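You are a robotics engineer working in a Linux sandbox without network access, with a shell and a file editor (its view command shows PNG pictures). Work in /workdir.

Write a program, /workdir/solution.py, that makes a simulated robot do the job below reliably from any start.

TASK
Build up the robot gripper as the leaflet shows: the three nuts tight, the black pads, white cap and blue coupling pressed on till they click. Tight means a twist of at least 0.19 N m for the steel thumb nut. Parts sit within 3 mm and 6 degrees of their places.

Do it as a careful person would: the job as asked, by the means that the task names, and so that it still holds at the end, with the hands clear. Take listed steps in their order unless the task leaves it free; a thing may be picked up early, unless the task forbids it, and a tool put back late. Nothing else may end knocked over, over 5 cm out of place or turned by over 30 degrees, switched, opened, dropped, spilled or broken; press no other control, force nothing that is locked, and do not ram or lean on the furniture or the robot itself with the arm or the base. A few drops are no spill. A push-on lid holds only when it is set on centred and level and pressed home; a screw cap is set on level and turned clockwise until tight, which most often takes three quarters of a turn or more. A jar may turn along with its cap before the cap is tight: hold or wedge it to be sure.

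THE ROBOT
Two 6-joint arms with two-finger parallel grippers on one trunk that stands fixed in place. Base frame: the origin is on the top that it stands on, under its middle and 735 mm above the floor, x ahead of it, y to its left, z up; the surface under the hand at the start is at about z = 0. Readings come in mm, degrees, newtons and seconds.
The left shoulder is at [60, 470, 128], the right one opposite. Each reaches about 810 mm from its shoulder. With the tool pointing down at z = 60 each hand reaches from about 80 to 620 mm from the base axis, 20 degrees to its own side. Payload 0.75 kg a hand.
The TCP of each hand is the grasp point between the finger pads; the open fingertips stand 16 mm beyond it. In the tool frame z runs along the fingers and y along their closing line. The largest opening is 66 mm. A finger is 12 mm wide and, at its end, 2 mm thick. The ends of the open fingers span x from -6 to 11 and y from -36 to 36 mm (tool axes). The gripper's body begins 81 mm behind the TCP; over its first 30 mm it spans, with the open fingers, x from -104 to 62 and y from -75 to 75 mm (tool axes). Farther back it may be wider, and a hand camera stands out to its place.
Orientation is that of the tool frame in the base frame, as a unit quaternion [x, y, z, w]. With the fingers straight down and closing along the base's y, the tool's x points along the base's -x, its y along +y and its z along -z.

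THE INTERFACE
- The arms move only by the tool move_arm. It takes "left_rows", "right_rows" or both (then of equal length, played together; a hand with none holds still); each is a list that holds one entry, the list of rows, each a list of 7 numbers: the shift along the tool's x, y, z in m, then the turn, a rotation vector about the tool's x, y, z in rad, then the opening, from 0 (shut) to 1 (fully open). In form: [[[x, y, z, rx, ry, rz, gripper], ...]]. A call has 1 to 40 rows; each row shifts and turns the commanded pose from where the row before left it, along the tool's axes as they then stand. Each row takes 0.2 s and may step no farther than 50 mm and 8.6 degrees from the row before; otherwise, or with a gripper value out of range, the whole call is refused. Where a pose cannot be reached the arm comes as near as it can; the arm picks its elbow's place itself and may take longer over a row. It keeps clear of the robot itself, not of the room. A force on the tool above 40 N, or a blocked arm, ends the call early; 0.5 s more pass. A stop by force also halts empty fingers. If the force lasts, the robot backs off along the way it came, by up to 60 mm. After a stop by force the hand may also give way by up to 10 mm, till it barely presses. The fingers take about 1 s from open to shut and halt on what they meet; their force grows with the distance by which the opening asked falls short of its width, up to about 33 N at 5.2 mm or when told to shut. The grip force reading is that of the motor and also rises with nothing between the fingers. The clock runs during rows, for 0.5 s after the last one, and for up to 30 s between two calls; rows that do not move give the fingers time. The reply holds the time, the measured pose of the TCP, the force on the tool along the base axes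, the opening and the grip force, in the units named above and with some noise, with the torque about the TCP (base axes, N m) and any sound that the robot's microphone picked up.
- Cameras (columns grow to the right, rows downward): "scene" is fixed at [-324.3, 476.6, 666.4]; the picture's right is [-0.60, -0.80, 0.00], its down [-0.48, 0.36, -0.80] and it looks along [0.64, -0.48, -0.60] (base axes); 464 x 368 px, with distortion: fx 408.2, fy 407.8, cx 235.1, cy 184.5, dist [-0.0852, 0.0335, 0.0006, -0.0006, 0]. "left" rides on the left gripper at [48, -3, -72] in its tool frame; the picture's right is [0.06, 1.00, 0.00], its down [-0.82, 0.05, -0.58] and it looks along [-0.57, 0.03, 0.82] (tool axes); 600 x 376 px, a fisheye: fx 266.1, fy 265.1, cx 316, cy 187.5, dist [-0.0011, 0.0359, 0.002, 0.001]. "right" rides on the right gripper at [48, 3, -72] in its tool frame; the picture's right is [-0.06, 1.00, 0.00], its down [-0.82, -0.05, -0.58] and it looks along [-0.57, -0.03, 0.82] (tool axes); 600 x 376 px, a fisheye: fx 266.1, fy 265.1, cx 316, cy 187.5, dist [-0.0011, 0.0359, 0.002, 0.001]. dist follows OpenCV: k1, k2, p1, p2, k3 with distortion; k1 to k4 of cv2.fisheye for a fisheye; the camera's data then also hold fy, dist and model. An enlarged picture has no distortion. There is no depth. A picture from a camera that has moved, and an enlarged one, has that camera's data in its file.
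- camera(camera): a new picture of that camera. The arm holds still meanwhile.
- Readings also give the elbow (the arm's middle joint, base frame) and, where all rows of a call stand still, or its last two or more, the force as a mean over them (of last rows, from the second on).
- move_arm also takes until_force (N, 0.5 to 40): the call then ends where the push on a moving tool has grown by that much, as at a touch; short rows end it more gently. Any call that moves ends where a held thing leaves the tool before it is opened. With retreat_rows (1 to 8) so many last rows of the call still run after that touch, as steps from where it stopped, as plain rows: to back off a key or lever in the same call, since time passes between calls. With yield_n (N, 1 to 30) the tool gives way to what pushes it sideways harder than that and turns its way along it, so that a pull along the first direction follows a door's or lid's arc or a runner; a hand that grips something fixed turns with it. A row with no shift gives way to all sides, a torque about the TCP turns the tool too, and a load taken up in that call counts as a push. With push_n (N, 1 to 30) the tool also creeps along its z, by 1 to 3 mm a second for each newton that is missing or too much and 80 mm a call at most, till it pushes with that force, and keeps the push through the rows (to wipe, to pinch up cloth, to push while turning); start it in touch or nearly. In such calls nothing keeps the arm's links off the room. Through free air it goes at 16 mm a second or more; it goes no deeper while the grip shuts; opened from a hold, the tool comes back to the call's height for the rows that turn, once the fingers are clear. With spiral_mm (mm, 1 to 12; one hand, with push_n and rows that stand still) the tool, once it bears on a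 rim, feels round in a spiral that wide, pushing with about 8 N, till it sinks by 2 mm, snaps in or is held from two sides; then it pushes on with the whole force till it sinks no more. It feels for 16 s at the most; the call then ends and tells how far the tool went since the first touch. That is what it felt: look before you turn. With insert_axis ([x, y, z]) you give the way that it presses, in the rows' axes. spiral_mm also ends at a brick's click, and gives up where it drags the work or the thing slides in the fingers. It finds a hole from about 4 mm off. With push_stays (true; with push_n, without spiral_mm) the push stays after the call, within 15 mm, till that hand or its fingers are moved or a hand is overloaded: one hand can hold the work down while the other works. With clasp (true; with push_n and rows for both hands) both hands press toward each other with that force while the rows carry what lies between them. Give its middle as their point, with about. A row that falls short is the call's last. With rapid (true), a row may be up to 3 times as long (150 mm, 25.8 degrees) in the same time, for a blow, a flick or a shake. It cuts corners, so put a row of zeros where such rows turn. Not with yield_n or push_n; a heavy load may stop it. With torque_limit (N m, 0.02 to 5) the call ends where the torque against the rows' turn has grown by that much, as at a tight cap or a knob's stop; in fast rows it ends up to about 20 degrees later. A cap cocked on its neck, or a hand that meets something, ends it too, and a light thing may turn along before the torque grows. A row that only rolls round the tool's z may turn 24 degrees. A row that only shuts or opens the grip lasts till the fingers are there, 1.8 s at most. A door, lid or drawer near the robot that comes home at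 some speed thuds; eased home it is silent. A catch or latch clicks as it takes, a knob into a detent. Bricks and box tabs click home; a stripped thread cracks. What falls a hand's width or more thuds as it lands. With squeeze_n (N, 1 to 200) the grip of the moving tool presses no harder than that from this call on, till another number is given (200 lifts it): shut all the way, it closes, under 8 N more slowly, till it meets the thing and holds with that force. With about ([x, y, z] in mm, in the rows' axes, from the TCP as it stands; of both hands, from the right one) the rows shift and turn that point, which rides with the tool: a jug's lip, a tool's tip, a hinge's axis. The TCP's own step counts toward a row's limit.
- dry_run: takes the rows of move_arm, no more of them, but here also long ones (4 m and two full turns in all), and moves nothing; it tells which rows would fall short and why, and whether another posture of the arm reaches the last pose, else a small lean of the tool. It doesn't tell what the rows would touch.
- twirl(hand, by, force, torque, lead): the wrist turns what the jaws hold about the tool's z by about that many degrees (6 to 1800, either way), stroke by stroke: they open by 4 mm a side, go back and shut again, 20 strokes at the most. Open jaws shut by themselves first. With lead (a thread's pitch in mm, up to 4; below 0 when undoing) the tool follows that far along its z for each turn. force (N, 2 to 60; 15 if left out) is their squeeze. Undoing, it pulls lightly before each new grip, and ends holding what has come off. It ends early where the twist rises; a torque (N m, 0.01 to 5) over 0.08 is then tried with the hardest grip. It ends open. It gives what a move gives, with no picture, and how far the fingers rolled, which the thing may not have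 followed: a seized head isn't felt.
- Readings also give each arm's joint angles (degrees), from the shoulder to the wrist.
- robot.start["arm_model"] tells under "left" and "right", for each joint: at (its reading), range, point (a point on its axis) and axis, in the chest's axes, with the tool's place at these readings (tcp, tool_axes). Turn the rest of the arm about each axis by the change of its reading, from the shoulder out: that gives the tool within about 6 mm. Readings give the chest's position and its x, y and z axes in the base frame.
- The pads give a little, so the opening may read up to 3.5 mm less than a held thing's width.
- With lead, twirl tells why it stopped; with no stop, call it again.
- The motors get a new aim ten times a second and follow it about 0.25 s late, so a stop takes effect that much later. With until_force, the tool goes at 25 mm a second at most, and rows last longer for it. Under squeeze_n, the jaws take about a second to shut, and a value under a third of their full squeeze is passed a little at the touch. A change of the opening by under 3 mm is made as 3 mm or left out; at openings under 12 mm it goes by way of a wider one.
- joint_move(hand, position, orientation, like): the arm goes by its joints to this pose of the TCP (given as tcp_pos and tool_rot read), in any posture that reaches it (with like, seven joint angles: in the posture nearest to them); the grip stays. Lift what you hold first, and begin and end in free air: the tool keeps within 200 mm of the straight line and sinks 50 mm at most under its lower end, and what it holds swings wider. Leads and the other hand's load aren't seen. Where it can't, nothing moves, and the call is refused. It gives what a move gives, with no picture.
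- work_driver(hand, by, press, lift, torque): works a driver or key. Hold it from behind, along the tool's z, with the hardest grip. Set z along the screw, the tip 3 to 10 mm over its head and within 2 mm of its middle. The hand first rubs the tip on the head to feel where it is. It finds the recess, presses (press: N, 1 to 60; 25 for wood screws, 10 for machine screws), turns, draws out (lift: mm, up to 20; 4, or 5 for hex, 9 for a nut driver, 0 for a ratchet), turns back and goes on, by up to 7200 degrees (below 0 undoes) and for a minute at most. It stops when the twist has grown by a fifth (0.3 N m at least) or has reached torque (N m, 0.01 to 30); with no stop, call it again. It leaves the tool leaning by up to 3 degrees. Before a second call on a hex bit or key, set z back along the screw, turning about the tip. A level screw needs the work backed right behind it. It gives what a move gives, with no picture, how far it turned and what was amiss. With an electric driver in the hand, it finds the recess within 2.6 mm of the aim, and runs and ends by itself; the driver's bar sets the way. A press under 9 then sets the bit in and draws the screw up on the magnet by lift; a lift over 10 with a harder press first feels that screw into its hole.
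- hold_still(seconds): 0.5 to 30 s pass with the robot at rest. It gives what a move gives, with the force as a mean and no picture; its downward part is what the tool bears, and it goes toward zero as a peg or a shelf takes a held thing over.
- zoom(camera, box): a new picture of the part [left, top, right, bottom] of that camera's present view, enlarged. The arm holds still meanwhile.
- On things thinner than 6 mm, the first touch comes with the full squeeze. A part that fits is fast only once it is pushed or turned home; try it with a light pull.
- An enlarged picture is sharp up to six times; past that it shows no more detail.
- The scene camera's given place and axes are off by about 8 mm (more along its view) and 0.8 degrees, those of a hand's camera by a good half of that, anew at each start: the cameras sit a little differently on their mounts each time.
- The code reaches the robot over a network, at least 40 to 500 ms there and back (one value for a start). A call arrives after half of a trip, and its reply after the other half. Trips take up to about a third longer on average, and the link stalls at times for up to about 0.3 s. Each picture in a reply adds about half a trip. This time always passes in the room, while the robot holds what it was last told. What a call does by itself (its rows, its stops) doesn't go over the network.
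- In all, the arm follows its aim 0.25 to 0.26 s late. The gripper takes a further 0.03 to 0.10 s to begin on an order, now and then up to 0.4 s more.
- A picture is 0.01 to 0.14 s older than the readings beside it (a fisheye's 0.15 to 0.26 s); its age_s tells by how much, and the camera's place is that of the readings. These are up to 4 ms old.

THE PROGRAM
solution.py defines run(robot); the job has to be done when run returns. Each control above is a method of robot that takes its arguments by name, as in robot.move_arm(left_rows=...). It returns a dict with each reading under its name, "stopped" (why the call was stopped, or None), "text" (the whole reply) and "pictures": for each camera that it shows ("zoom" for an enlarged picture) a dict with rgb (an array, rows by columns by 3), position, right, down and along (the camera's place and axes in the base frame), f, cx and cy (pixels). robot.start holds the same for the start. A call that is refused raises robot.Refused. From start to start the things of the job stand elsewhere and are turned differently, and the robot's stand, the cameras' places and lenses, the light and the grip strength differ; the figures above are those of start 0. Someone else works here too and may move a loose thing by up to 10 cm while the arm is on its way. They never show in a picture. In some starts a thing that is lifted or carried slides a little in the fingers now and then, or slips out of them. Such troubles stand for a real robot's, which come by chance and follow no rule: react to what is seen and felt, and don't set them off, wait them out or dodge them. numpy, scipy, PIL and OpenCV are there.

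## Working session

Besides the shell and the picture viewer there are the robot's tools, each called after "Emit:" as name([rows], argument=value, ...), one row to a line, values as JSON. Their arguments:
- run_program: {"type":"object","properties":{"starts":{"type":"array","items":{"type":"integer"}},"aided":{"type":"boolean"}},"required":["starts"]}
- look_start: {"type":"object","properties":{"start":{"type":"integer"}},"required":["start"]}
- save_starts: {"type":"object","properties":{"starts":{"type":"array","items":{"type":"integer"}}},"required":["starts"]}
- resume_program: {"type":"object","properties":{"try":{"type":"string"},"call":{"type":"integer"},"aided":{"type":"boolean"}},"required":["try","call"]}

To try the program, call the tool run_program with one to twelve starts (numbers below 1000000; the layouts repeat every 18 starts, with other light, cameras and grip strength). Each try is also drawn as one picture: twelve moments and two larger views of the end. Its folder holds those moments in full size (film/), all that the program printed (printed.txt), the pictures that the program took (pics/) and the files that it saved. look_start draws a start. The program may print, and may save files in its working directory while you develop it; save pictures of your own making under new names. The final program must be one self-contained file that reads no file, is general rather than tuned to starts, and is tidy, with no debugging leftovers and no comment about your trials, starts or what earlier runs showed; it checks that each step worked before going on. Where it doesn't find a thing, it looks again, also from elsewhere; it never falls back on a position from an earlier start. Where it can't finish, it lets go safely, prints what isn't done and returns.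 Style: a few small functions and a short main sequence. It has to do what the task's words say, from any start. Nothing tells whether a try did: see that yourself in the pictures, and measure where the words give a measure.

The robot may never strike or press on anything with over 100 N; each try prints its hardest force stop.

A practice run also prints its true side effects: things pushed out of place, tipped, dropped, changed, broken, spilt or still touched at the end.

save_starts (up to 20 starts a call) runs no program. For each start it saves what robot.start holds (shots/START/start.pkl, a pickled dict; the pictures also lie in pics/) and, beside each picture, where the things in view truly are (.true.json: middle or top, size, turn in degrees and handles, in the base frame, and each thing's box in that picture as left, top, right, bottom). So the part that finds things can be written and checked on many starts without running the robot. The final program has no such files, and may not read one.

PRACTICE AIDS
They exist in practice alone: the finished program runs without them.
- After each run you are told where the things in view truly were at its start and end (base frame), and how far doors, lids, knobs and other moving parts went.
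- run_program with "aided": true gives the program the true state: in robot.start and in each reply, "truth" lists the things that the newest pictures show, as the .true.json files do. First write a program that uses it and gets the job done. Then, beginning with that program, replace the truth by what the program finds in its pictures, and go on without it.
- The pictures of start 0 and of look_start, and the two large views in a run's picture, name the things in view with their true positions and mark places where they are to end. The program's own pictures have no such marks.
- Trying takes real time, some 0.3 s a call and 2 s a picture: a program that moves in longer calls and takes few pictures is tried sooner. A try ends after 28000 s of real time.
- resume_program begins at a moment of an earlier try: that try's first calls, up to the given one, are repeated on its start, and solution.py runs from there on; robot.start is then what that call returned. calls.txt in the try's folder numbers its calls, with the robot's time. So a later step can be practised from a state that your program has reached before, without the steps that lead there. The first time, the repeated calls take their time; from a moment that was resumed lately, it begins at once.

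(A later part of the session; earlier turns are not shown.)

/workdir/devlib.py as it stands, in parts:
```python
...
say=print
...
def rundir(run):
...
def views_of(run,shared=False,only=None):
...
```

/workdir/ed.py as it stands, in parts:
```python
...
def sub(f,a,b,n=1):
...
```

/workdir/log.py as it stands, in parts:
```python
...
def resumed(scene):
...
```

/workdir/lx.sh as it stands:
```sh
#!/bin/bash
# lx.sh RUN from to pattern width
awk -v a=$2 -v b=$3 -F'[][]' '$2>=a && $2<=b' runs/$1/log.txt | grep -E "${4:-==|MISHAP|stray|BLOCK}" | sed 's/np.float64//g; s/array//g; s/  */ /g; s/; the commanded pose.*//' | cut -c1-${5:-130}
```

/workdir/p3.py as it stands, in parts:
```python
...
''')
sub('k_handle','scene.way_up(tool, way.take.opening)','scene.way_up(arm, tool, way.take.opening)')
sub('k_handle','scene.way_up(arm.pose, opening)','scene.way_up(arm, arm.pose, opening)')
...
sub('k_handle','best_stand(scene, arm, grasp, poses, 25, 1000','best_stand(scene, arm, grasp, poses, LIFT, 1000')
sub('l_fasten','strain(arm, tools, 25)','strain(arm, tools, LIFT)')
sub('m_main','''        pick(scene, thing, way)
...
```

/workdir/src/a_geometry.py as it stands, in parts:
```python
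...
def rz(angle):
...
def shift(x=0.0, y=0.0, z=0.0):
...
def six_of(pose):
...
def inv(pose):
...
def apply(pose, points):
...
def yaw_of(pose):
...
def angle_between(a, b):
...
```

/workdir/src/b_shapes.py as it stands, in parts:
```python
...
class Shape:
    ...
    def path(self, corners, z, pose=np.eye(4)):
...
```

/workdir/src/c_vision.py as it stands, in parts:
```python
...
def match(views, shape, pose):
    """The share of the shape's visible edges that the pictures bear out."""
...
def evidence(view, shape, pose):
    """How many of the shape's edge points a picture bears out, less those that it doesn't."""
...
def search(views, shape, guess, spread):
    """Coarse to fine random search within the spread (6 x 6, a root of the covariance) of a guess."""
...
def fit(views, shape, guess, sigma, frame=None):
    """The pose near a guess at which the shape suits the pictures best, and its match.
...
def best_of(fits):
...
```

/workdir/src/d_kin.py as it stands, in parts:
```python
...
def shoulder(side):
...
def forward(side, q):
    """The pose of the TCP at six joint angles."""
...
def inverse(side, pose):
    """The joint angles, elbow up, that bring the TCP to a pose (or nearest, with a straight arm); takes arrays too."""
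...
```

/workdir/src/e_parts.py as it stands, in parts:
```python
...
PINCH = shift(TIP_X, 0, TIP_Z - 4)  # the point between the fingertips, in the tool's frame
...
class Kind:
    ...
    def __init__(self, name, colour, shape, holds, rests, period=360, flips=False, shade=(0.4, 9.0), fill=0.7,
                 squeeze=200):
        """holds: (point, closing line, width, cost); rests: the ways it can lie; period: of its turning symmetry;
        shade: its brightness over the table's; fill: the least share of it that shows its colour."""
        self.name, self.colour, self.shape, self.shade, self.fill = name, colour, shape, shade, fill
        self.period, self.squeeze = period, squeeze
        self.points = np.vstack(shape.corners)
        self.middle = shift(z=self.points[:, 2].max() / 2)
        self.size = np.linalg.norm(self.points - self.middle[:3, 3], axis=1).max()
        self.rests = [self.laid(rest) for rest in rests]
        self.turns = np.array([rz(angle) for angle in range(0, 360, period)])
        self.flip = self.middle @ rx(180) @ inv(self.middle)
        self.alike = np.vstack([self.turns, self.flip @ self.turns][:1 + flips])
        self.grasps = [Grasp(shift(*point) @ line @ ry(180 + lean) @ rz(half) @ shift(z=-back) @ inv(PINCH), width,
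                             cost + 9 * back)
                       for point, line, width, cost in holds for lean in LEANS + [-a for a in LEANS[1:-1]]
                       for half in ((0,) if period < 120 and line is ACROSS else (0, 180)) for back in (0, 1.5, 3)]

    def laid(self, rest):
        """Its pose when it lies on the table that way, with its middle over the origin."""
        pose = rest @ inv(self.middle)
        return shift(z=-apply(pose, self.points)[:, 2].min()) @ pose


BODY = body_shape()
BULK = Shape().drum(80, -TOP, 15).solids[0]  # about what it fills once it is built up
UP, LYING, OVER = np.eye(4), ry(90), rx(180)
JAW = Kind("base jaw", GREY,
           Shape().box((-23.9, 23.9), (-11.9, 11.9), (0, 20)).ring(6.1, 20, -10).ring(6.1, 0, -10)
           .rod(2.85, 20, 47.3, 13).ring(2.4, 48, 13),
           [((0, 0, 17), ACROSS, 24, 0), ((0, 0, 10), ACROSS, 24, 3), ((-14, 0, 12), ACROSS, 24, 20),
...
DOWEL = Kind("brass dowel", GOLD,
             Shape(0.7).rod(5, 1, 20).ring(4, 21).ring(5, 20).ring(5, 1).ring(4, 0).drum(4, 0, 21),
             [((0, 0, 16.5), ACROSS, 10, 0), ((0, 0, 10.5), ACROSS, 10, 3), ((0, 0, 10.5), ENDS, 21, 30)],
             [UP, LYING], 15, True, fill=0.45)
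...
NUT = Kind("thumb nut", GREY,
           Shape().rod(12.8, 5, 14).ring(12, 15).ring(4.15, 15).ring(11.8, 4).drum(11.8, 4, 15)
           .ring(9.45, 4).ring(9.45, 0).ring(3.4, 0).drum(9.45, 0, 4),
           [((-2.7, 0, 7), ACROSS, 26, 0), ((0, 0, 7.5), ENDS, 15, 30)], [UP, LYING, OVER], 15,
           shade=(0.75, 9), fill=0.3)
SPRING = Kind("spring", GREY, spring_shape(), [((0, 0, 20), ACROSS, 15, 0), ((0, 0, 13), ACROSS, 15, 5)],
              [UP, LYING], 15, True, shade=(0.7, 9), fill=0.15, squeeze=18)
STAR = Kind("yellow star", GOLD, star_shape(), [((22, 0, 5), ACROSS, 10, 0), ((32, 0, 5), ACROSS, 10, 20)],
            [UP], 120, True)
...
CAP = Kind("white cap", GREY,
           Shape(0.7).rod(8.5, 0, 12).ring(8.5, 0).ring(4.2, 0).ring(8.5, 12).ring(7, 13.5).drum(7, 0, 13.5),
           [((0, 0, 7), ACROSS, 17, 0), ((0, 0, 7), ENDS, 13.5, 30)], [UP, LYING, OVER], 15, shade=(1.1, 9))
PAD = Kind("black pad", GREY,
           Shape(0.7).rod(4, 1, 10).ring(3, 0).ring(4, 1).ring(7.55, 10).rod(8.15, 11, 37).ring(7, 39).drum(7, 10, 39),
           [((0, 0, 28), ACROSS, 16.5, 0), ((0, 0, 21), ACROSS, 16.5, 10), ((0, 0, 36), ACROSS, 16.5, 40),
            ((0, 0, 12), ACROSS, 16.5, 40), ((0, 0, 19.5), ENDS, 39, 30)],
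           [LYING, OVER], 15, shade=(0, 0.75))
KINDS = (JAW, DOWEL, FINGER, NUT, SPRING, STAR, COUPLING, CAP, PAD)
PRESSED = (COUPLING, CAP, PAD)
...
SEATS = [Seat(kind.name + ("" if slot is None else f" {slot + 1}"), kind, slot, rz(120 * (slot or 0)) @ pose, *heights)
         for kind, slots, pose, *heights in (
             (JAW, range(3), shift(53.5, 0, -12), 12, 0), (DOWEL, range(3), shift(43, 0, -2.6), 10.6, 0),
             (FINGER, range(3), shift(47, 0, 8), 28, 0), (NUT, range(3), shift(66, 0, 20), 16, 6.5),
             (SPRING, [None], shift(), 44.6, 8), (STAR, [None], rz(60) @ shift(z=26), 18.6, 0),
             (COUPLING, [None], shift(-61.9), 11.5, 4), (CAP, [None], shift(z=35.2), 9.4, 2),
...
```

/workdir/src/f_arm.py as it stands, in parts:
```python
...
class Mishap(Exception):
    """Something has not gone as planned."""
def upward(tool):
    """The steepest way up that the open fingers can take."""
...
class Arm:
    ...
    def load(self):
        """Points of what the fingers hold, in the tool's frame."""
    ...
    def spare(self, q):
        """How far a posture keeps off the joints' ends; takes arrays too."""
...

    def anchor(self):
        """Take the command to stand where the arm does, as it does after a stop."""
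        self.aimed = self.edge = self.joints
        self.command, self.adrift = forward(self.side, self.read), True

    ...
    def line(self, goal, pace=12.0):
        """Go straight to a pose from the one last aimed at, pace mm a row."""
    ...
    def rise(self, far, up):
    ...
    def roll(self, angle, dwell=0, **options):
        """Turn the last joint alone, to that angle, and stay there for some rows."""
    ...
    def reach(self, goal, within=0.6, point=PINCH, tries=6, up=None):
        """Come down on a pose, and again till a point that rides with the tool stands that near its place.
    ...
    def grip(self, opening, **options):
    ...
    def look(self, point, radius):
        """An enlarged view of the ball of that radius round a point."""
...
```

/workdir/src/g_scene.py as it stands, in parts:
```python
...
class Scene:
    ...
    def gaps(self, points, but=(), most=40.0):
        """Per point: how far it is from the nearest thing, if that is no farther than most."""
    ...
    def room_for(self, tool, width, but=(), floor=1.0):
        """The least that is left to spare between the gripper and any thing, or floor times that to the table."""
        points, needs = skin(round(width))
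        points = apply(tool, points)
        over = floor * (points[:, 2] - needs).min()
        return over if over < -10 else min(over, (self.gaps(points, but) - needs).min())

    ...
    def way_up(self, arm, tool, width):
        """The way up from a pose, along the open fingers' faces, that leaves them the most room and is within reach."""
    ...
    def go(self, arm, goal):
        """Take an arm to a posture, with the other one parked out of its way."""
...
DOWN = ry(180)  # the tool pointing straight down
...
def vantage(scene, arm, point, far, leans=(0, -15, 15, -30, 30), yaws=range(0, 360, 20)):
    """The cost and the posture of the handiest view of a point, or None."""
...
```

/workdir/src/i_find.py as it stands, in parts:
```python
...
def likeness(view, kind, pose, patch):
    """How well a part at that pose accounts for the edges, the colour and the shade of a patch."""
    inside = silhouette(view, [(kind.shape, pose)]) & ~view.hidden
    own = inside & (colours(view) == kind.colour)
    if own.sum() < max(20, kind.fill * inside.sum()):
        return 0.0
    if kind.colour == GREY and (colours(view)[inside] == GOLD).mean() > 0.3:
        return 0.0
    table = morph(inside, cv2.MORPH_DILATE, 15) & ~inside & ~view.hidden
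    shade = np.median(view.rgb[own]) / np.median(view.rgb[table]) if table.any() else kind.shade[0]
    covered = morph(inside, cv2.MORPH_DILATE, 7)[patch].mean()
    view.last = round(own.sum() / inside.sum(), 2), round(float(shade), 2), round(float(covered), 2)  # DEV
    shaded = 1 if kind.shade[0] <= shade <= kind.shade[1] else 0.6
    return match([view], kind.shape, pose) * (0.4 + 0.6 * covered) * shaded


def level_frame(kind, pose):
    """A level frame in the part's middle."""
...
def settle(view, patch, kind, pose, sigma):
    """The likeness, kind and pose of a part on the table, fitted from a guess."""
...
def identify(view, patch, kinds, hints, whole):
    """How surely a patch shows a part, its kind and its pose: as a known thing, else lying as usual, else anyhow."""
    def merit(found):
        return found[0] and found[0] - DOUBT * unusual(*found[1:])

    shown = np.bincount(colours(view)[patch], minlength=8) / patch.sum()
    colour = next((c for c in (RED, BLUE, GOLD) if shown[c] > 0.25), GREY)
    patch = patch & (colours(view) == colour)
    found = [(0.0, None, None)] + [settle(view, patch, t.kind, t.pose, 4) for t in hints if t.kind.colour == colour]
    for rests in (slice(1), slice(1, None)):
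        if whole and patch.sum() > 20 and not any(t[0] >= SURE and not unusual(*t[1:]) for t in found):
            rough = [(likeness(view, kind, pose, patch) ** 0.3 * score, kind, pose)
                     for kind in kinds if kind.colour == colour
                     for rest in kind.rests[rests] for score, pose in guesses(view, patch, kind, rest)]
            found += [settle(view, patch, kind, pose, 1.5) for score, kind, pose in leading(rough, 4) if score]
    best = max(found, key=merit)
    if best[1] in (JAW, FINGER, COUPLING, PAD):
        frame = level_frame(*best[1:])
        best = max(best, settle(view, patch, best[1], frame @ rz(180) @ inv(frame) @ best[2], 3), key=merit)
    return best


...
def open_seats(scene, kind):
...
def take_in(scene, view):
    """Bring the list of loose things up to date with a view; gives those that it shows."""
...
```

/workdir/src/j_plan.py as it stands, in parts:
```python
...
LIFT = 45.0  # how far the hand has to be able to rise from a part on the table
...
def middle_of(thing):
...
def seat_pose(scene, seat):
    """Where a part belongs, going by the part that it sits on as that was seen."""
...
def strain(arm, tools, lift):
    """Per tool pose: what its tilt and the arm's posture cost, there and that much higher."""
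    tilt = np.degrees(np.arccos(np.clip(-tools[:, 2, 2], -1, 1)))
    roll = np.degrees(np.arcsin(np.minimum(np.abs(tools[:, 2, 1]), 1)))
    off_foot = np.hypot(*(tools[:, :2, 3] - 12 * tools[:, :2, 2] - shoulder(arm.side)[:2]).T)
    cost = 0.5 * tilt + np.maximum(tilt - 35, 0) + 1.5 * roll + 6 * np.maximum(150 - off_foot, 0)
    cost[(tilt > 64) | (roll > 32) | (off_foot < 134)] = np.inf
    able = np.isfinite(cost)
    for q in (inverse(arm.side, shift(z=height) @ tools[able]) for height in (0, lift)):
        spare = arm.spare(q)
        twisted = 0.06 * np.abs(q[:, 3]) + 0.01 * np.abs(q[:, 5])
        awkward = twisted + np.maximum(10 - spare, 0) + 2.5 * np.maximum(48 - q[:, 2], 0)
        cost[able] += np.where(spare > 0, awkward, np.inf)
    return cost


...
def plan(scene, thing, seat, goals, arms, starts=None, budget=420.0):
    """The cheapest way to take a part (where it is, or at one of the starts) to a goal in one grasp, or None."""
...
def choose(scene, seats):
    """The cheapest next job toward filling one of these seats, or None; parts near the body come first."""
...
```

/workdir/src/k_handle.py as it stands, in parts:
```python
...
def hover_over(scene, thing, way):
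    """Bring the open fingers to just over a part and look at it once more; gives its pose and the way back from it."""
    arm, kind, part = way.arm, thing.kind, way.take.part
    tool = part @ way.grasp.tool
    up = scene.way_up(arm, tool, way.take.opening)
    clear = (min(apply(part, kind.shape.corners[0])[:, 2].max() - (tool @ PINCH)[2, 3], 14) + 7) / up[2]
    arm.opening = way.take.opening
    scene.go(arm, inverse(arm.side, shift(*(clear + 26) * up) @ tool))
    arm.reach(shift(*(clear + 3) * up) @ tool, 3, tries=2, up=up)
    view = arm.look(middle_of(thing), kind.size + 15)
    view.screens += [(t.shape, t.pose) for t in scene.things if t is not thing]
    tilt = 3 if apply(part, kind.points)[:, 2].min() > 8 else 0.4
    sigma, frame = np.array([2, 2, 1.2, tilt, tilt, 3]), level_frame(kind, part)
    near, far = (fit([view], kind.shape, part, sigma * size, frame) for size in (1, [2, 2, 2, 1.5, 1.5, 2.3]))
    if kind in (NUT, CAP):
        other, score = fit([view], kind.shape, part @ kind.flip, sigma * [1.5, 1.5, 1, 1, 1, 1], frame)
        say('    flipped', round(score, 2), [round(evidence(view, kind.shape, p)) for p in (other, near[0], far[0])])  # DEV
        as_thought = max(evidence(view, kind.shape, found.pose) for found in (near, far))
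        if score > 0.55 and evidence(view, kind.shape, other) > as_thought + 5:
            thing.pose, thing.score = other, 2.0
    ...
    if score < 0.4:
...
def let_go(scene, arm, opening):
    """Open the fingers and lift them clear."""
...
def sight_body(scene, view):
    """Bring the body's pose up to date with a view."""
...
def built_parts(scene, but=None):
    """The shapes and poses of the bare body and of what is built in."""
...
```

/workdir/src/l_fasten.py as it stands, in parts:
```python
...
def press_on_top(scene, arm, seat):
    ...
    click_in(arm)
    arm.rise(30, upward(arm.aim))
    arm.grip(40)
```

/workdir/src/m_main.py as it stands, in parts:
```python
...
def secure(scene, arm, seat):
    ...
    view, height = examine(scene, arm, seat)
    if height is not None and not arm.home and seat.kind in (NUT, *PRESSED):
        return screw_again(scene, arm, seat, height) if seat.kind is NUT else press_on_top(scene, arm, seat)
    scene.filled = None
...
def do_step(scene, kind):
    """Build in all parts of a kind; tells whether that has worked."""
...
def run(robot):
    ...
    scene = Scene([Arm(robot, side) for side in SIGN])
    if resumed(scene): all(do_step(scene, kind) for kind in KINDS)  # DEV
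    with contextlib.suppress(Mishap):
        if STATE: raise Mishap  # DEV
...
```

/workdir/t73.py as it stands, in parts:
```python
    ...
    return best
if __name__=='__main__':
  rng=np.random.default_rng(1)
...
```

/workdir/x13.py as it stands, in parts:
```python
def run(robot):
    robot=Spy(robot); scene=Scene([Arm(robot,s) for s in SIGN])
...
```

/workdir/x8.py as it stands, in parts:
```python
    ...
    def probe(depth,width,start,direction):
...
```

```bash
cd /workdir && cat > t76.py <<'E'
from devlib import *
import collections
P=pickle.load(open('runs/043_start9/probe.pkl','rb'))
for k,v in collections.Counter(re.sub(r'(?<!row )\b[-\d.]+','#',t)[:120] for *_,t in P).most_common(8): print(v,k)
S=shoulder('right')[:2]
ok=np.array([t.startswith('every') for *_,t in P]); bad=np.array(["(row 2: the arm would meet" in t and 'row 1' not in t for *_,t in P])
C=np.array([p[0] for p in P]); U=np.array([p[3] for p in P]); W=np.array([p[2] for p in P])
short=np.array([float(re.search(r'short by ([\d.]+)',t).group(1)) if b else 0 for (*_,t),b in zip(P,bad)])
B=C.copy(); B[:,:3,3]+=U*short[:,None]
if __name__=='__main__':
    import matplotlib; matplotlib.use('Agg'); import matplotlib.pyplot as plt
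    f,ax=plt.subplots(2,3,figsize=(16,10))
    for a,back in zip(ax.flat,(-16,0,25,50,80,120)):
        p=B[:,:3,3]-back*B[:,:3,2]
        a.scatter(*(p[ok,:2]-S).T,c='g',s=4); a.scatter(*(p[bad,:2]-S).T,c=p[bad,2],s=10,cmap='plasma'); a.set_title(back); a.axis('equal'); a.grid()
    plt.tight_layout(); plt.savefig('v/a.png',dpi=80)
E
python3 t76.py
```

```text
499 every row is in reach
384 right hand would fall short: row 2 (row 2: the arm would meet the robot's body; short by # mm and # degrees; no clear po
11 right hand would fall short: row 1, # (row 1: joint # at its end (# is at the shoulder); short by # mm and # degrees; an
6 right hand would fall short: row 1, # (row 1: joint # at its end (# is at the shoulder); short by # mm and # degrees; noTraceback (most recent call last):
  File "/workdir/t76.py", line 11, in <module>
    import matplotlib; matplotlib.use('Agg'); import matplotlib.pyplot as plt
    ^^^^^^^^^^^^^^^^^
ModuleNotFoundError: No module named 'matplotlib'
```

```bash
cd /workdir && python3 - <<'E'
s=open('t76.py').read()
s=s[:s.index("if __name__")]+'''if __name__=='__main__':
    ims=[]
    for back in (-16,0,25,50,80,120):
        im=np.full((500,500,3),255,np.uint8)
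        px=lambda p:(int(60+1.8*p[0]),int(440-1.8*p[1]))
        for r in (100,125,150,175): cv2.circle(im,px((0,0)),int(r*1.8),(200,200,200),1)
        p=B[:,:3,3]-back*B[:,:3,2]
        for x in p[ok]: cv2.circle(im,px(x[:2]-S),1,(0,170,0),-1)
        z=p[bad,2]; cols=cv2.applyColorMap(np.uint8(255*(z-z.min())/np.ptp(z))[:,None],cv2.COLORMAP_PLASMA)[:,0]
        for x,c in zip(p[bad],cols): cv2.circle(im,px(x[:2]-S),2,c.tolist(),-1)
        cv2.putText(im,f'{back} z {z.min():.0f}-{z.max():.0f}',(330,30),0,0.6,(0,0,0)); ims.append(im)
    cv2.imwrite('v/a.png',np.vstack([np.hstack(ims[:3]),np.hstack(ims[3:])]))
'''
open('t76.py','w').write(s)
E
python3 t76.py >/dev/null
```

```text
(no output)
```

View /workdir/v/a.png

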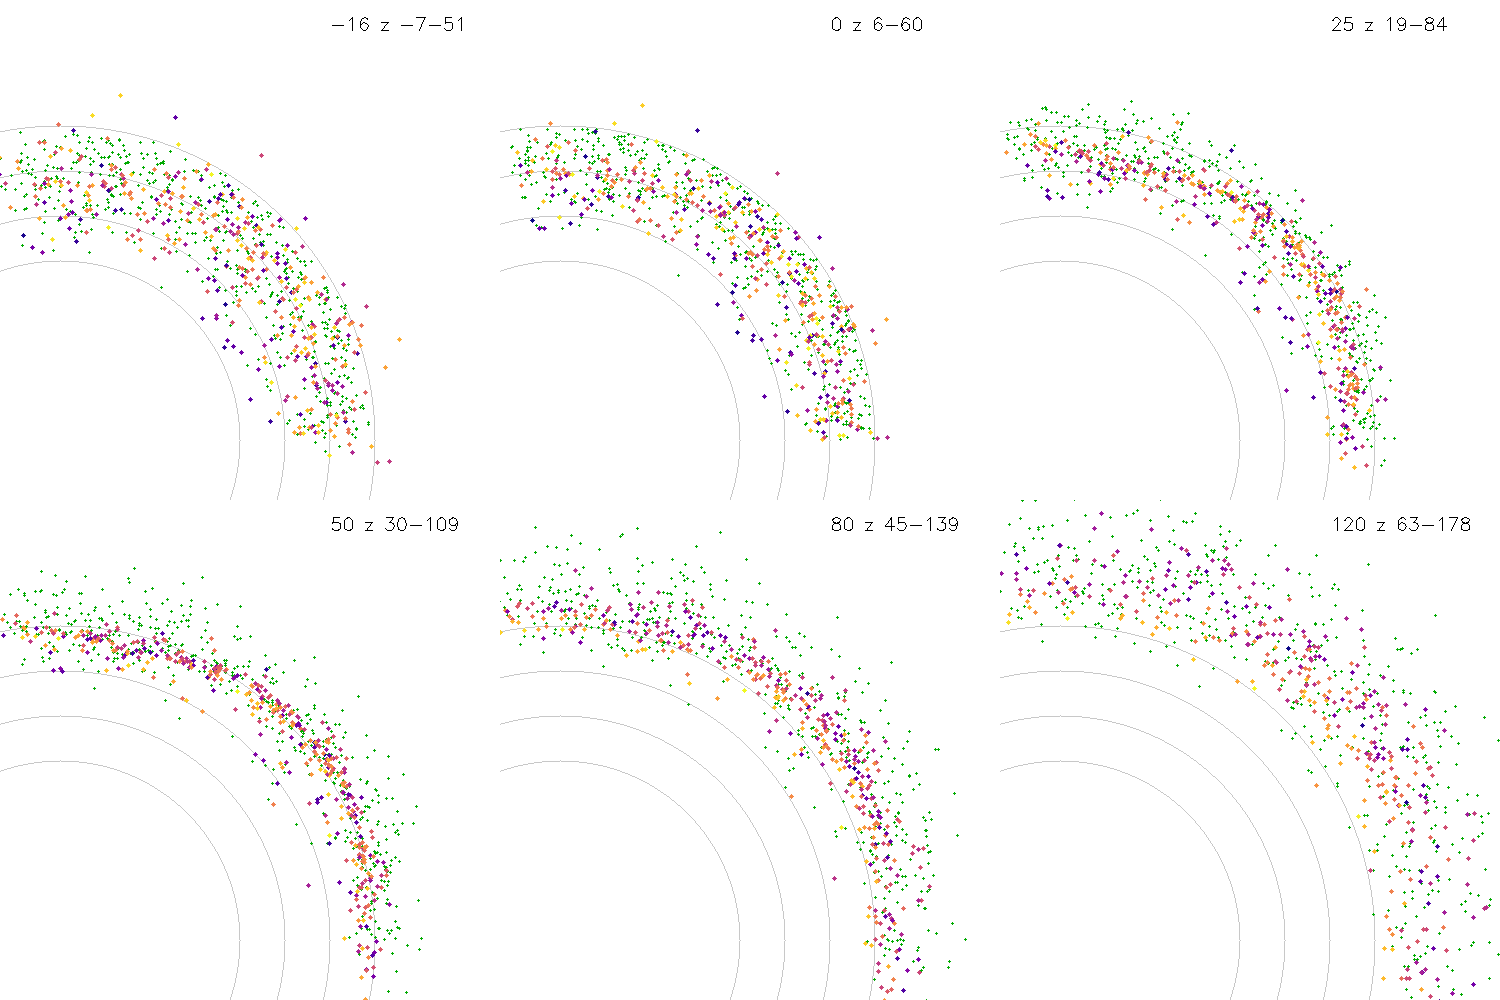

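```bash
cd /workdir && cat > t77.py <<'E'
from t76 import *
from scipy.optimize import differential_evolution, minimize
use=ok|bad
Q=np.array([p[1] for p in P])
def marg(x,C,W,Q,mode):
    hx,hy,zc,hz=x[:4]; out=[]
    for px,py,pz,r in x[4:].reshape(-1,4):
        for s in (-1,1):
            p=np.einsum('nij,nj->ni',C[:,:3,:3],np.c_[0*W+px,s*(py+(W/2 if 'w' in mode else 0*W)),0*W+pz])+C[:,:3,3]-[*S,zc]
            if 'rot' in mode:
                a=np.radians(Q[:,0]); p=np.c_[p[:,0]*np.cos(a)+p[:,1]*np.sin(a),p[:,1]*np.cos(a)-p[:,0]*np.sin(a),p[:,2]]
            out.append(np.linalg.norm(np.maximum(np.abs(p)-[hx,hy,hz],0),axis=1)-r)
    return np.min(out,0)
for mode in ('fix','fixw','rot'):
  for n in (1,2):
    def loss(x):
        m=marg(x,C[use],W[use],Q[use],mode); return np.log1p(np.exp(np.clip(np.where(bad[use],m,-m)/2,-50,50))).sum()
    r=differential_evolution(loss,[(0,130),(0,130),(0,200),(0,150)]+[(-30,30),(0,50),(-120,20),(20,190)]*n,seed=0,maxiter=120,popsize=8,tol=1e-3)
    m=marg(r.x,C,W,Q,mode); mb=marg(r.x,B,W,Q,mode)[bad]
    print(mode,n,r.x.round(),round(r.fun,1),((m<0)!=bad)[use].sum(),m[bad].max().round(1),m[ok].min().round(1),np.percentile(mb,[5,25,50,75,95]),flush=True)
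E
python3 t77.py | tail -6
```

```text
fix 1 [ 15.   8.   5.  50.  -1.  32. -26. 123.] 168.5 70 12.6 -11.2 [-4.55  0.26  3.58  7.12 15.83]
fix 2 [ 22.  17.  58.   3.   2.  33.   7.  95.  -2.  33. -52. 121.] 107.0 46 7.7 -4.9 [-2.48  1.87  4.5   6.86  9.92]
fixw 1 [ 12.   5. 161. 107.  -0.  17. -20. 122.] 311.6 96 17.3 -16.0 [-9.65 -1.93  4.84 10.18 17.08]
fixw 2 [ 19.  13.  57.   0.  -1.  14.   2. 103.  -2.  22. -79. 133.] 215.9 82 12.5 -17.8 [-8.07 -0.99  4.73  9.41 13.89]
rot 1 [  0.   4.  52.   0.  -1.  31. -25. 137.] 194.9 81 12.8 -11.2 [-5.55  0.17  4.49  7.94 16.26]
rot 2 [  4.   0. 183. 128.  -1.  36. -39. 132.  -1.  30.   1. 119.] 167.7 68 9.2 -12.4 [-4.65  1.04  5.33  8.67 12.52]
```

```bash
cd /workdir && cat > t78.py <<'E'
from t76 import *
from scipy.optimize import minimize
use=ok|bad
def marg(x,C):
    hx,hy,top=x[:3]; out=[]
    for px,py,pz,r in x[3:].reshape(-1,4):
        for s in (-1,1):
            p=C[:,:3,:3]@[px,s*py,pz]+C[:,:3,3]-[*S,0]
            out.append(np.linalg.norm(np.maximum(p-[hx,hy,top],0),axis=1)-r)
    return np.min(out,0)
def marg2(x,C):
    hx,hy,zc,top=x[:4]; out=[]
    for px,py,pz,r in x[4:].reshape(-1,4):
        for s in (-1,1):
            p=C[:,:3,:3]@[px,s*py,pz]+C[:,:3,3]-[*S,zc]
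            out.append(np.linalg.norm(np.maximum(np.abs(p)-[hx,hy,abs(top)],0),axis=1)-r)
    return np.min(out,0)
rng=np.random.default_rng(int(sys.argv[1]))
for n in (2,3,4):
    best=None
    for k in range(8):
        x0=np.r_[rng.uniform(0,60,2),rng.uniform(30,90),rng.uniform(0,30)]
        x0=np.r_[x0,np.ravel([[rng.normal(0,10),rng.uniform(0,50),z,95-0.45*z-(x0[0]-20)*1.3] for z in np.linspace(15,-60,n)])]
        def res(x):
            m=marg2(x,C[use]); mb=marg2(x,B[bad])
            return np.r_[np.maximum(np.where(bad[use],m,-m)+0.5,0),0.3*(mb-4.5)]
        r=least_squares(res,x0,loss='soft_l1',max_nfev=150)
        if best is None or r.cost<best.cost: best=r
    m=marg2(best.x,C); mb=marg2(best.x,B[bad])
    print(n,best.x.round(),round(best.cost,1),((m<0)!=bad)[use].sum(),m[bad].max().round(1),m[ok].min().round(1),np.percentile(mb,[1,5,25,50,75,95,99]),flush=True)
E
(python3 t78.py 0 | tail -3 & python3 t78.py 1 | tail -3; wait); python3 - <<'E' | tail -2
from t76 import *
print(np.unique(short[bad],return_counts=True))
E
```

```text
2 [ 22.  17.  60.   1.   2.  34.   6.  96.  -3.  30. -56. 124.] 252.5 50 8.7 -5.0 [-4.74 -2.31  2.08  4.67  6.89  9.94 13.25]
3 [ 23.  18.  65.  -4.   3.  34.   8.  94. -17.  45. -47. 102.  17.  46. -53. 102.] 202.2 43 5.6 -4.7 [-3.35 -1.4   2.56  4.65  6.52  9.57 12.02]
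4 [ 23.  17.  65.   4.   2.  32.   9.  95.   9.  39.  -5.  91.  24.  57. -52.  91. -19.  46. -51. 103.] 192.2 40 5.5 -4.6 [-3.05 -1.63  2.44  4.39  6.54  9.77 12.54]
2 [ 22.  17.  60.  -1.   2.  34.   6.  96.  -3.  30. -57. 124.] 252.5 51 8.7 -5.0 [-4.74 -2.3   2.07  4.68  6.89  9.96 13.27]
3 [ 23.  17.  65.   4.   3.  34.   6.  95. -17.  42. -52. 106.  25.  60. -51.  88.] 198.7 39 5.7 -5.0 [-3.31 -1.55  2.48  4.46  6.57  9.68 12.47]
4 [ 22.  17.  66.   3. -17.  47.   9.  76.   9.  36.   8.  90. -22.  53. -47.  94.  15.  45. -53. 105.] 189.8 42 5.8 -4.2 [-2.86 -1.41  2.52  4.49  6.65  9.52 11.53]
(array([ 4.,  5.,  6.,  7.,  8.,  9., 10., 11., 12., 13., 14., 15., 16., 17., 18., 19., 20., 21., 22., 23., 24., 25., 26., 27., 28., 29., 30., 31., 32., 33., 34., 35., 36., 37., 38., 39., 40., 41.,
       42., 43., 44., 45., 46., 47., 48., 49., 51., 52.]), array([26,  1, 23, 19, 10, 10, 15, 12, 10, 14,  8,  9, 13, 15,  8, 10, 11, 11,  8,  5, 11,  7,  9,  5,  5,  6,  6,  7,  6,  8,  5,  9,  9,  7,  3,  8,  4,  3,  3,  5,  5,  2,  3,  3,  1,  2,  3,  1]))
```

```bash
cd /workdir && cat > t79.py <<'E'
from t34 import *
def off_foot(side,tools):
    pts=np.array([(0,y,z,1) for z in (6,-56) for y in (-32,32)]).T
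    p=np.abs((tools@pts)[...,:3,:]-(shoulder(side)*[1,1,0]+[0,0,60])[:,None])
    return (np.linalg.norm(np.maximum(p-[[22],[17],[0]],0),axis=-2)-[96,96,124,124]).min(-1)
from t76 import C,ok,bad
m=off_foot('right',C); print([(t,round(ok[(m>=t)&(m<t+2)&(ok|bad)].mean(),2)) for t in range(-8,12,2)])
scene=load('042_start81',11); arm=scene.arms[1]
for r,a in ((127,27),(120,27),(110,27),(100,27),(120,45),(110,70),(100,70)):
    pose=shift(*(shoulder('right')*[1,1,0]+r*rz(a)[:3,0]))
    row=[]
    for g in NUT.grasps:
        T=pose@NUT.turns@g.tool
        tilt=np.degrees(np.arccos(-T[:,2,2])); roll=np.degrees(np.arcsin(np.abs(T[:,2,1])))
        sp=arm.spare(inverse('right',T)); mm=off_foot('right',T)
        for k in range(len(T)):
            if sp[k]>0 and tilt[k]<64 and roll[k]<32: row.append((round(tilt[k]),mm[k],off_foot('right',shift(z=30)@T[k]),off_foot('right',T[k]@shift(z=-30)),scene.room_for(T[k],34,scene.things,20),g.cost))
    row=np.array(row)
    print(r,a,[ (t,*row[(row[:,0]==t)&(row[:,4]>0)][row[(row[:,0]==t)&(row[:,4]>0),1].argmax(),[1,2,3,5]].round().astype(int).tolist()) for t in (24,31,38,45,52,60) if ((row[:,0]==t)&(row[:,4]>0)).any()])
E
python3 t79.py | tail -8
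```

```text
[(-8, np.float64(0.0)), (-6, np.float64(0.21)), (-4, np.float64(0.24)), (-2, np.float64(0.31)), (0, np.float64(0.51)), (2, np.float64(0.75)), (4, np.float64(1.0)), (6, np.float64(0.92)), (8, np.float64(1.0)), (10, np.float64(1.0))]
127 27 [(24, 7, 11, 23, 27), (31, 14, 12, 27, 27), (38, 21, 13, 32, 27), (45, -15, -19, -2, 27)]
120 27 [(24, 0, 4, 16, 27), (31, 7, 5, 21, 27), (38, 14, 6, 25, 27), (45, -21, -25, -8, 27)]
110 27 [(31, -2, -4, 11, 27), (38, 4, -3, 16, 27)]
100 27 [(31, -12, -14, 2, 27), (38, -5, -13, 6, 27)]
120 45 [(24, 2, 6, 18, 27), (31, 9, 7, 22, 27), (38, 15, 8, 26, 27), (45, -27, -28, -13, 27)]
110 70 [(31, 3, 1, 17, 27), (38, 10, 2, 21, 27)]
100 70 [(31, -7, -9, 7, 27), (38, 0, -8, 11, 27)]
```

```bash
cd /workdir && python3 - <<'E'
from ed import *
sub('f_arm','''    def anchor(self):''','''    def off_foot(self, tool):
        """How far a tool pose keeps out of the zone round this arm's foot that the robot won't let it enter."""
        foot = [*shoulder(self.side)[:2], 60]
        if np.linalg.norm(tool[:3, 3] - foot) > 300:
            return np.inf
        read = forward(self.side, inverse(self.side, tool) - self.errors[:6])
        points = np.abs(apply(read, [(0, y, z) for z in (6, -56) for y in (-32, 32)]) - foot)
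        return (np.linalg.norm(np.maximum(points - [22, 17, 0], 0), axis=1) - [102, 102, 130, 130]).min()

    def anchor(self):''')
sub('g_scene','''        over = floor * (points[:, 2] - needs).min()
        return over if over < -10 else min(over, (self.gaps(points, but) - needs).min())''',
'''        room = min(floor * (points[:, 2] - needs).min(), *(arm.off_foot(tool) for arm in self.arms))
        return room if room < -10 else min(room, (self.gaps(points, but) - needs).min())''')
sub('j_plan','''    off_foot = np.hypot(*(tools[:, :2, 3] - 12 * tools[:, :2, 2] - shoulder(arm.side)[:2]).T)
    cost = 0.5 * tilt + np.maximum(tilt - 35, 0) + 1.5 * roll + 6 * np.maximum(150 - off_foot, 0)
    cost[(tilt > 64) | (roll > 32) | (off_foot < 134)] = np.inf
''','''    cost = 0.5 * tilt + np.maximum(tilt - 35, 0) + 1.5 * roll
    cost[(tilt > 64) | (roll > 32)] = np.inf
''')
E
cat > t80.py <<'E'
from t34 import *
import time
scene=load('042_start81',11); arm=scene.arms[1]; print(arm.errors[:6])
th=next(t for t in scene.things if t.kind is NUT); print(middle_of(th))
for r,a in ((None,0),(120,27),(112,27),(105,27),(112,60),(150,40)):
    if r: th.pose=shift(*(shoulder('right')*[1,1,0]+r*rz(a)[:3,0]))
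    t=time.time(); job=choose(scene,open_seats(scene,NUT))
    if not job: print(r,a,None,round(time.time()-t)); continue
    w=plan(scene,job.thing,job.seat,job.goals,[job.arm]); 
    if not w: print(r,a,job.cost,'no plan'); continue
    T=w.take.part@w.grasp.tool; up=scene.way_up(arm,T,w.take.opening)
    print(r,a,round(job.cost),bool(job.seat),round(w.cost),w.grasp.cost,round(angle_between(T[:3,2],[0,0,-1])),'open',w.take.opening,up,[round(arm.off_foot(shift(*f*up)@T)) for f in (0,15,30,45,60)],[round(arm.off_foot(shift(z=f)@T)) for f in (15,30,45,60,90)],round(time.time()-t))
E
python3 t80.py
```

```text
[ 0.02  0.17 -0.42 -1.74  0.14  1.5 ]
[ 172.5  -411.99    8.02]
None 0 116 False 46 0 31 open 38 [0.27 0.15 0.95] [5, 11, 13, 16, 21] [7, 4, 2, 3, 11] 1
120 27 200 False 60 13.5 38 open 38 [0.27 0.15 0.95] [6, 7, 8, 11, 16] [3, -1, -3, -2, 6] 1
112 27 None 0
105 27 None 0
112 60 260 False 120 27 38 open 38 [0.15 0.57 0.81] [1, 6, 11, 18, 26] [-3, -7, -8, -7, 1] 1
150 40 102 False 32 0 16 open 38 [0. 0. 1.] [12, 14, 18, 23, 24] [14, 18, 23, 24, 31] 0
```

```bash
cd /workdir && ./lx.sh 042_start91 985 1070 "==|MISHAP|seen|closer|held|patch|shut|BLOCK|lower|inspect|TEXT" 230 | head -50; cat sh.py
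```

```text
[989] TEXT heard: snap
[993] inspect [ 0.24 -0.29 3.56 0.24 -0.02 -0. ] 0.86 0.95 9
[993] == black pad black pad 2 right 137 [ 302.19 -159.73 7.98]
[995] patch 995 [ 309. -153.] 646 black pad 0.7 0.63 ((0.94), 0.48, 0.89)
[995] patch 995 [ 322. -142.] 62 black pad 0.71 0.92 ((0.92), 0.48, 1.0)
[995] seen 0.64 [ 302.65 -159.47 8.07] right cost 137 g27 w16.5 take 47 tilt 33 open 8 put 63 tilt 60 open 12
[998] closer 0.68 [-0.03 0.31 0.74 -0.13 -0.09 0.23] z -0.7 up [ 0.17 -0.19 0.97]
[1001] shut 15.3 of 16.5 32.8 off [-0.09 -0.04 0.81]
[1004] held [(([-0.13, -0.01, -0.56, 0.01, 0.65, -0. ]), 0.45), (([ 0.73, -0.01, -2.02, 0.15, -3.56, -0.19]), 0.61)]
[1007] held [(([ 0.03, 0.07, -0. , -0.08, 0.11, 0.11]), 0.63), (([-0.13, -0.08, 0.51, 0.01, 2.53, 0.01]), 0.56)]
[1011] held [(([ 0.03, 0.08, -0.1 , -0.12, 0.06, 0.16]), 0.62), (([ 0.22, -0. , 1.37, 0.04, -8.35, -0.06]), 0.59)]
[1013] lower 6.6 [-0.86 0.11 7.54 0.22 -0.17] [0.0, 1.6, 1.6] False
[1014] lower 0.5 [-0.38 -0.18 2.65 0.19 0. ] [-0.9, -1.3, 2.0] False
[1015] lower -1.5 [-0.85 -0.06 0.45 0.22 -0.06] [-0.4, -6.7, 2.9] False
[1029] inspect [ 0.36 -0.71 -1.93 0.79 0.18 0. ] 0.61 0.79 56
[1031] inspect [0.06 0.04 9.69 0.37 0.72 0. ] 0.73 0.84 16
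[1052] inspect [-1.36 1.53 6.13 -1.02 -1.83 0.03] 0.42 0.52 14
[1054] inspect [-0.34 -0.44 0.11 -0.06 -0.13 -0. ] 0.17 0.48 16
[1056] inspect [ 0.27 0.08 -1.48 -0.29 0.26 0. ] 0.33 0.55 15
[1058] inspect [ -1.36 -1.43 -17.51 2.55 -2.58 -0. ] 0.81 0.37 23
[1058] MISHAP the part does not show in its seat
from devlib import *
run=sys.argv[1]; a=sys.argv[2:]
only=set()
for x in a:
    if '-' in x: p,q=map(int,x.split('-')); only|=set(range(p,q+1))
    else: only.add(int(x))
vs=views_of(run,only=only); print([v.n for v in vs])
ims=[cv2.putText(np.ascontiguousarray(np.uint8(255*(v.rgb[:,:,::-1]/255.)**0.75)),str(v.n),(10,40),0,1.3,(0,255,255),2) for v in vs]
mont(ims,'v/a.png',min(4,len(ims)),0.6 if len(ims)>2 else 0.9)
```

```bash
cd /workdir && python3 sh.py 042_start91 995-1007; grep -n "patch.*black pad" runs/042_start91/log.txt | grep -E "\[ ?3[012][0-9]\. -1[3-6]" | cut -c1-130; ./lx.sh 042_start91 1015 1029 "push|TEXT" 130
```

```text
[995, 998, 1004, 1007]
56:[69]    patch 28 [ 308. -154.] 605 black pad 0.81 0.56 (np.float64(0.92), 0.45, 0.92)
61:[69]    patch 28 [ 321. -143.] 49 black pad 0.76 0.83 (np.float64(0.91), 0.47, 1.0)
71:[69]    patch 34 [ 310. -152.] 504 black pad 0.73 0.72 (np.float64(0.89), 0.5, 0.9)
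78:[69]    patch 36 [ 311. -152.] 391 black pad 0.77 0.72 (np.float64(0.86), 0.51, 0.94)
206:[179]    patch 179 [ 308. -153.] 445 black pad 0.74 0.63 (np.float64(0.9), 0.49, 0.9)
207:[179]    patch 179 [ 321. -142.] 37 black pad 0.75 0.87 (np.float64(0.88), 0.48, 1.0)
821:[932]    patch 932 [ 307. -154.] 861 black pad 0.69 0.63 (np.float64(0.96), 0.48, 0.9)
823:[932]    patch 932 [ 321. -143.] 65 black pad 0.71 0.91 (np.float64(0.93), 0.5, 0.99)
898:[995]    patch 995 [ 309. -153.] 646 black pad 0.7 0.63 (np.float64(0.94), 0.48, 0.89)
899:[995]    patch 995 [ 322. -142.] 62 black pad 0.71 0.92 (np.float64(0.92), 0.48, 1.0)
[1016] push [ 0.43 -0.43 3.54] 111.4 [-1.6, -3.2, 5.9] False
[1017] push [ 0.91 -0. 6.26] 111.1 [-1.3, 1.6, 8.9] False
[1018] push [1.3 0.3 9.17] 111.0 [-0.8, 1.0, 9.4] False
[1019] push [ 1.76 0.26 11.82] 110.7 [0.3, 3.9, 14.0] False
[1020] push [ 2.16 0.18 14.62] 110.5 [-2.1, 0.3, 16.9] False
[1021] push [ 2.56 0.37 17.72] 110.6 [-2.9, -1.3, 18.9] False
[1022] push [ 2.95 0.58 20.62] 110.5 [-2.5, -1.7, 18.7] False
[1023] push [ 3.24 0.91 23.25] 110.1 [-2.4, 1.1, 22.6] False
[1024] push [ 3.53 1.12 26.25] 110.1 [-3.2, -0.6, 25.3] False
[1025] push [ 3.62 1.24 29.17] 110.0 [-4.0, -4.8, 26.8] False
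```

View /workdir/v/a.png

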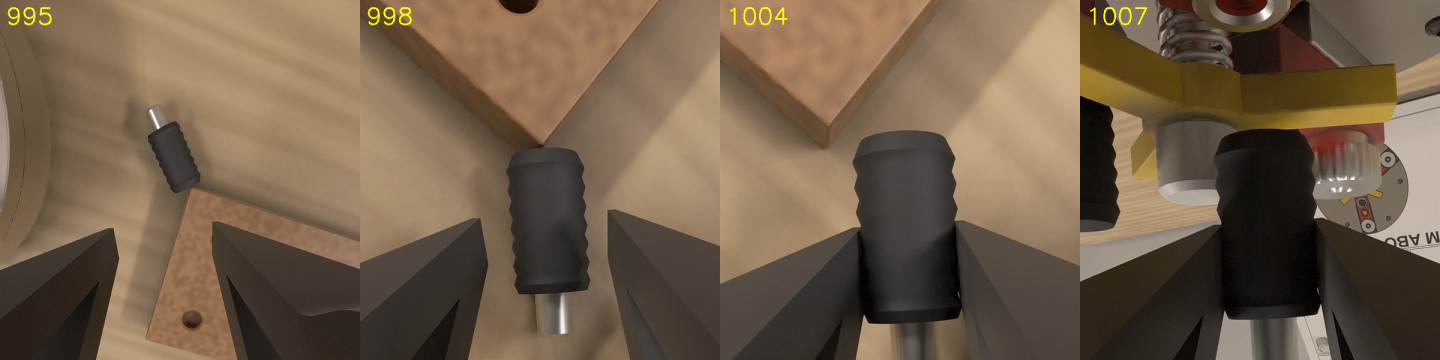

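```bash
cd /workdir && cp -r src src_bak12 && python3 - <<'E'
from ed import *
sub('e_parts','''        self.size = np.linalg.norm''','''        self.core = shift(z=max(shape.corners, key=lambda corners: ConvexHull(corners).volume)[:, 2].mean())
        self.size = np.linalg.norm''')
sub('e_parts','''        return shift(z=-apply(pose, self.points)[:, 2].min()) @ pose
''','''        return shift(z=-apply(pose, self.points)[:, 2].min()) @ pose

    def reverse(self, pose):
        """Its pose in the same place the other way round: upside down if it is round and stands, else end for end."""
        if self.period < 120 and abs(pose[2, 2]) > 0.9:
            return pose @ self.flip
        pivot = shift(*(pose @ self.core)[:3, 3])
        return pivot @ rz(180) @ inv(pivot) @ pose
''')
sub('i_find','''    shaded = 1 if kind.shade[0] <= shade <= kind.shade[1] else 0.6
    return match([view], kind.shape, pose) * (0.4 + 0.6 * covered) * shaded
''','''    shaded = 1 if kind.shade[0] <= shade <= kind.shade[1] else 0.6
    sunk = any(shape.gaps(apply(inv(where) @ pose, kind.points)).min() < -3 for shape, where in view.screens[1:])
    return match([view], kind.shape, pose) * (0.4 + 0.6 * covered) * shaded * (0.85 if sunk else 1)
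''')
sub('i_find','''        frame = level_frame(*best[1:])
        best = max(best, settle(view, patch, best[1], frame @ rz(180) @ inv(frame) @ best[2], 3), key=merit)
''','''        best = max(best, settle(view, patch, best[1], best[1].reverse(best[2]), 3), key=merit)
''')
sub('k_handle','''    if kind in (NUT, CAP):
        other, score = fit([view], kind.shape, part @ kind.flip, sigma''','''    if kind not in (DOWEL, SPRING, STAR):
        other, score = fit([view], kind.shape, kind.reverse(part), sigma''')
E
cat > t81.py <<'E'
from t34 import *
# both-ways check on the hover views of earlier runs
import collections
res=collections.defaultdict(list)
for run in sys.argv[1:]:
    run=os.path.basename(run); L=open(rundir(run)+'/log.txt').read().splitlines(); ck=None; jobs=[]
    for l in L:
        m=re.match(r'\[(\d+)\] CHECKPOINT (\d+s?) ',l)
        if m: ck=m.group(2)
        m=re.match(r'\[(\d+)\] == (\w+ \w+|spring)',l)
        if m: name=m.group(2) if not m.group(2).startswith('spring') else 'spring'
        m=re.match(r'\[(\d+)\] +seen \S+ \[([^\]]*)\]',l)
        if m: at=np.array(m.group(2).split(),float); ns=int(m.group(1))
        m=re.match(r'\[(\d+)\] +closer (\S+)',l)
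        if m and name not in('brass dowel','spring','yellow star'): jobs.append((ns,int(m.group(1)),ck,name,at,float(m.group(2))))
    V={v.n:v for v in views_of(run,only={j[1] for j in jobs})}
    for ns,n,ck,name,at,sc in jobs:
        scene=load(run,ck); ts=[t for t in scene.things if t.kind and t.kind.name==name and np.linalg.norm(middle_of(t)-at)<6]
        if not ts or n not in V: continue
        thing=ts[0]; kind=thing.kind; view=V[n]; part=shift(*(at-middle_of(thing)))@thing.pose
        view.screens += [(t.shape, t.pose) for t in scene.things if t is not thing]
        sigma, frame = np.array([2, 2, 1.2, .4, .4, 3]), level_frame(kind, part)
        near, far = (fit([view], kind.shape, part, sigma * size, frame) for size in (1, [2, 2, 2, 1.5, 1.5, 2.3]))
        other, score = fit([view], kind.shape, kind.reverse(part), sigma * [1.5, 1.5, 1, 1, 1, 1], frame)
        a=max(evidence(view, kind.shape, f.pose) for f in (near, far)); b=evidence(view,kind.shape,other)
        res[name].append(a-b)
        if b>a-8: print(run,n,name,sc,round(near.score,2),round(score,2),round(a),round(b),part[2,2].round(1),flush=True)
for k,v in res.items(): print(k,len(v),np.percentile(v,[0,5,25,50]).round())
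E
(python3 t81.py runs/042_* > o1.txt 2>&1 & python3 t81.py runs/040_* > o2.txt 2>&1; wait); cat o1.txt o2.txt
```

```text
042_start85 929 blue coupling 0.86 0.69 0.86 64 110 0.0
042_start91 998 black pad 0.68 0.69 0.66 32 41 0.0
042_start91 1136 black pad 0.86 0.49 0.86 9 56 0.0
042_start98 936 blue coupling 0.87 0.75 0.87 64 112 0.0
base jaw 38 [54. 57. 70. 74.]
red finger 38 [68. 79. 87. 93.]
thumb nut 43 [15. 31. 37. 42.]
blue coupling 15 [-47. -46.  43.  52.]
white cap 10 [16. 17. 26. 31.]
black pad 39 [-47.  10.  30.  43.]
base jaw 37 [59. 66. 74. 79.]
red finger 34 [16. 61. 88. 92.]
thumb nut 40 [34. 35. 37. 42.]
blue coupling 13 [46. 47. 50. 54.]
white cap 10 [19. 20. 22. 30.]
black pad 35 [17. 23. 38. 51.]
```

```bash
cd /workdir && cat > t82.py <<'E'
from t34 import *
scene=load('042_start91',18)
scene.things=[t for t in scene.things if t.kind is not PAD]
for v in views_of('042_start91',only={28,34,36,179,932,995}):
    scene.things=[t for t in scene.things if t.kind is not PAD]
    if v.n<70: v.arm.errors=next(a for a in scene.arms if a.side==v.arm.side).errors; v.arm.wood=next(a for a in scene.arms if a.side==v.arm.side).wood; v.place()
    take_in(scene,v); print('>>',v.n,[(middle_of(t).round(),round(t.score,2),t.pose[:3,2]) for t in scene.things if t.kind is PAD and np.hypot(*(middle_of(t)[:2]-[310,-152]))<30])
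E
python3 t82.py | grep '>>' | cut -c1-200
python3 - <<'E'
from ed import *
sub('l_fasten','''    arm.rise(30, upward(arm.aim))
    arm.grip(40)
''','''    arm.rise(30, upward(arm.aim))
    arm.grip(40)


def star_turn(scene, seat, lean):
    """By how much the star, which is free to turn on its post, stands turned from its place."""
    arm, spot = scene.busy, seat_pose(scene, seat)[:3, 3]
    way = vantage(scene, arm, spot, 170, (lean, lean - 15, lean + 15))
    if way:
        scene.go(arm, way[1])
    view = arm.look(spot, 90)
    sight_body(scene, view)
    view.screens, place = view.screens[:1] + built_parts(scene, seat), seat_pose(scene, seat)
    pose, score = best_of(fit([view], STAR.shape, place @ rz(yaw), [0.6, 0.6, 1, 1, 1, 5]) for yaw in (0, -18, 18))
    say('    star', six_of(inv(place) @ pose), round(score, 2))  # DEV
    if score < 0.55:
        raise Mishap("the star does not show")
    return yaw_of(inv(place) @ pose)


def turn_star(scene, seat, angle):
    """Take the star, which stands turned by that angle, by the end of an arm and turn it back to its place."""
    arm, place = scene.busy, seat_pose(scene, seat)
    grasps = np.array([turned @ shift(35, 0, 4) @ rz(half) @ DOWN @ inv(PINCH)
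                       for turned in STAR.turns for half in (0, 180)])
    grasp = grasps[strain(arm, place @ rz(angle) @ grasps, LIFT).argmin()]
    arm.opening, tool = 18, place @ rz(angle) @ grasp
    scene.go(arm, inverse(arm.side, shift(z=60) @ tool))
    arm.reach(shift(z=12) @ tool, 0.8)
    arm.line(tool, 4)
    arm.grip(0, squeeze_n=20)
    arm.line(place @ rz(-angle) @ inv(place) @ arm.aim, 2)
    let_go(scene, arm, 18)
''')
sub('m_main','''def run(robot):''','''def square_star(scene):
    """See that the star has kept its turn through the last steps, or turn it back; tells whether it stands right."""
    seat = next(seat for seat in SEATS if seat.kind is STAR)
    for lean in (0, 15, -15, 0, 15):
        try:
            angle = star_turn(scene, seat, lean)
            if abs(angle) < 3.5:
                return True
            turn_star(scene, seat, angle)
        except Mishap as mishap:
            print(f"Setback with the {STAR.name}: {mishap}")
            let_go(scene, scene.busy, 18)
    return False


def run(robot):''')
sub('m_main','''    if resumed(scene): all(do_step(scene, kind) for kind in KINDS)  # DEV
''','''    if resumed(scene): all(do_step(scene, kind) for kind in KINDS) and square_star(scene)  # DEV
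''')
sub('m_main','''            all(do_step(scene, kind) for kind in KINDS)
''','''            if all(do_step(scene, kind) for kind in KINDS) and not square_star(scene):
                del scene.built[STAR.name]
''')
sub('m_main','''    if height is not None and not arm.home and seat.kind in (NUT, *PRESSED):
''','''    if height is not None and height < seat.entry - 2.5 and not arm.home and seat.kind in (NUT, *PRESSED):
''')
E
grep -h "inspect" runs/04[02]_*/log.txt | wc -l
```

```text
>> 28 [(array([ 309., -154.,    8.]), np.float64(0.71), array([-0.75, -0.67, -0.  ]))]
>> 34 [(array([ 312., -152.,    8.]), np.float64(0.67), array([-0.69, -0.73, -0.  ]))]
>> 36 [(array([ 310., -153.,    8.]), np.float64(0.75), array([-0.74, -0.68,  0.  ]))]
>> 179 [(array([ 310., -152.,    8.]), np.float64(0.86), array([-0.74, -0.67, -0.  ]))]
>> 932 [(array([ 310., -153.,    8.]), np.float64(0.83), array([-0.74, -0.67, -0.  ]))]
>> 995 [(array([ 310., -153.,    8.]), np.float64(0.83), array([-0.74, -0.67, -0.  ]))]
980
```

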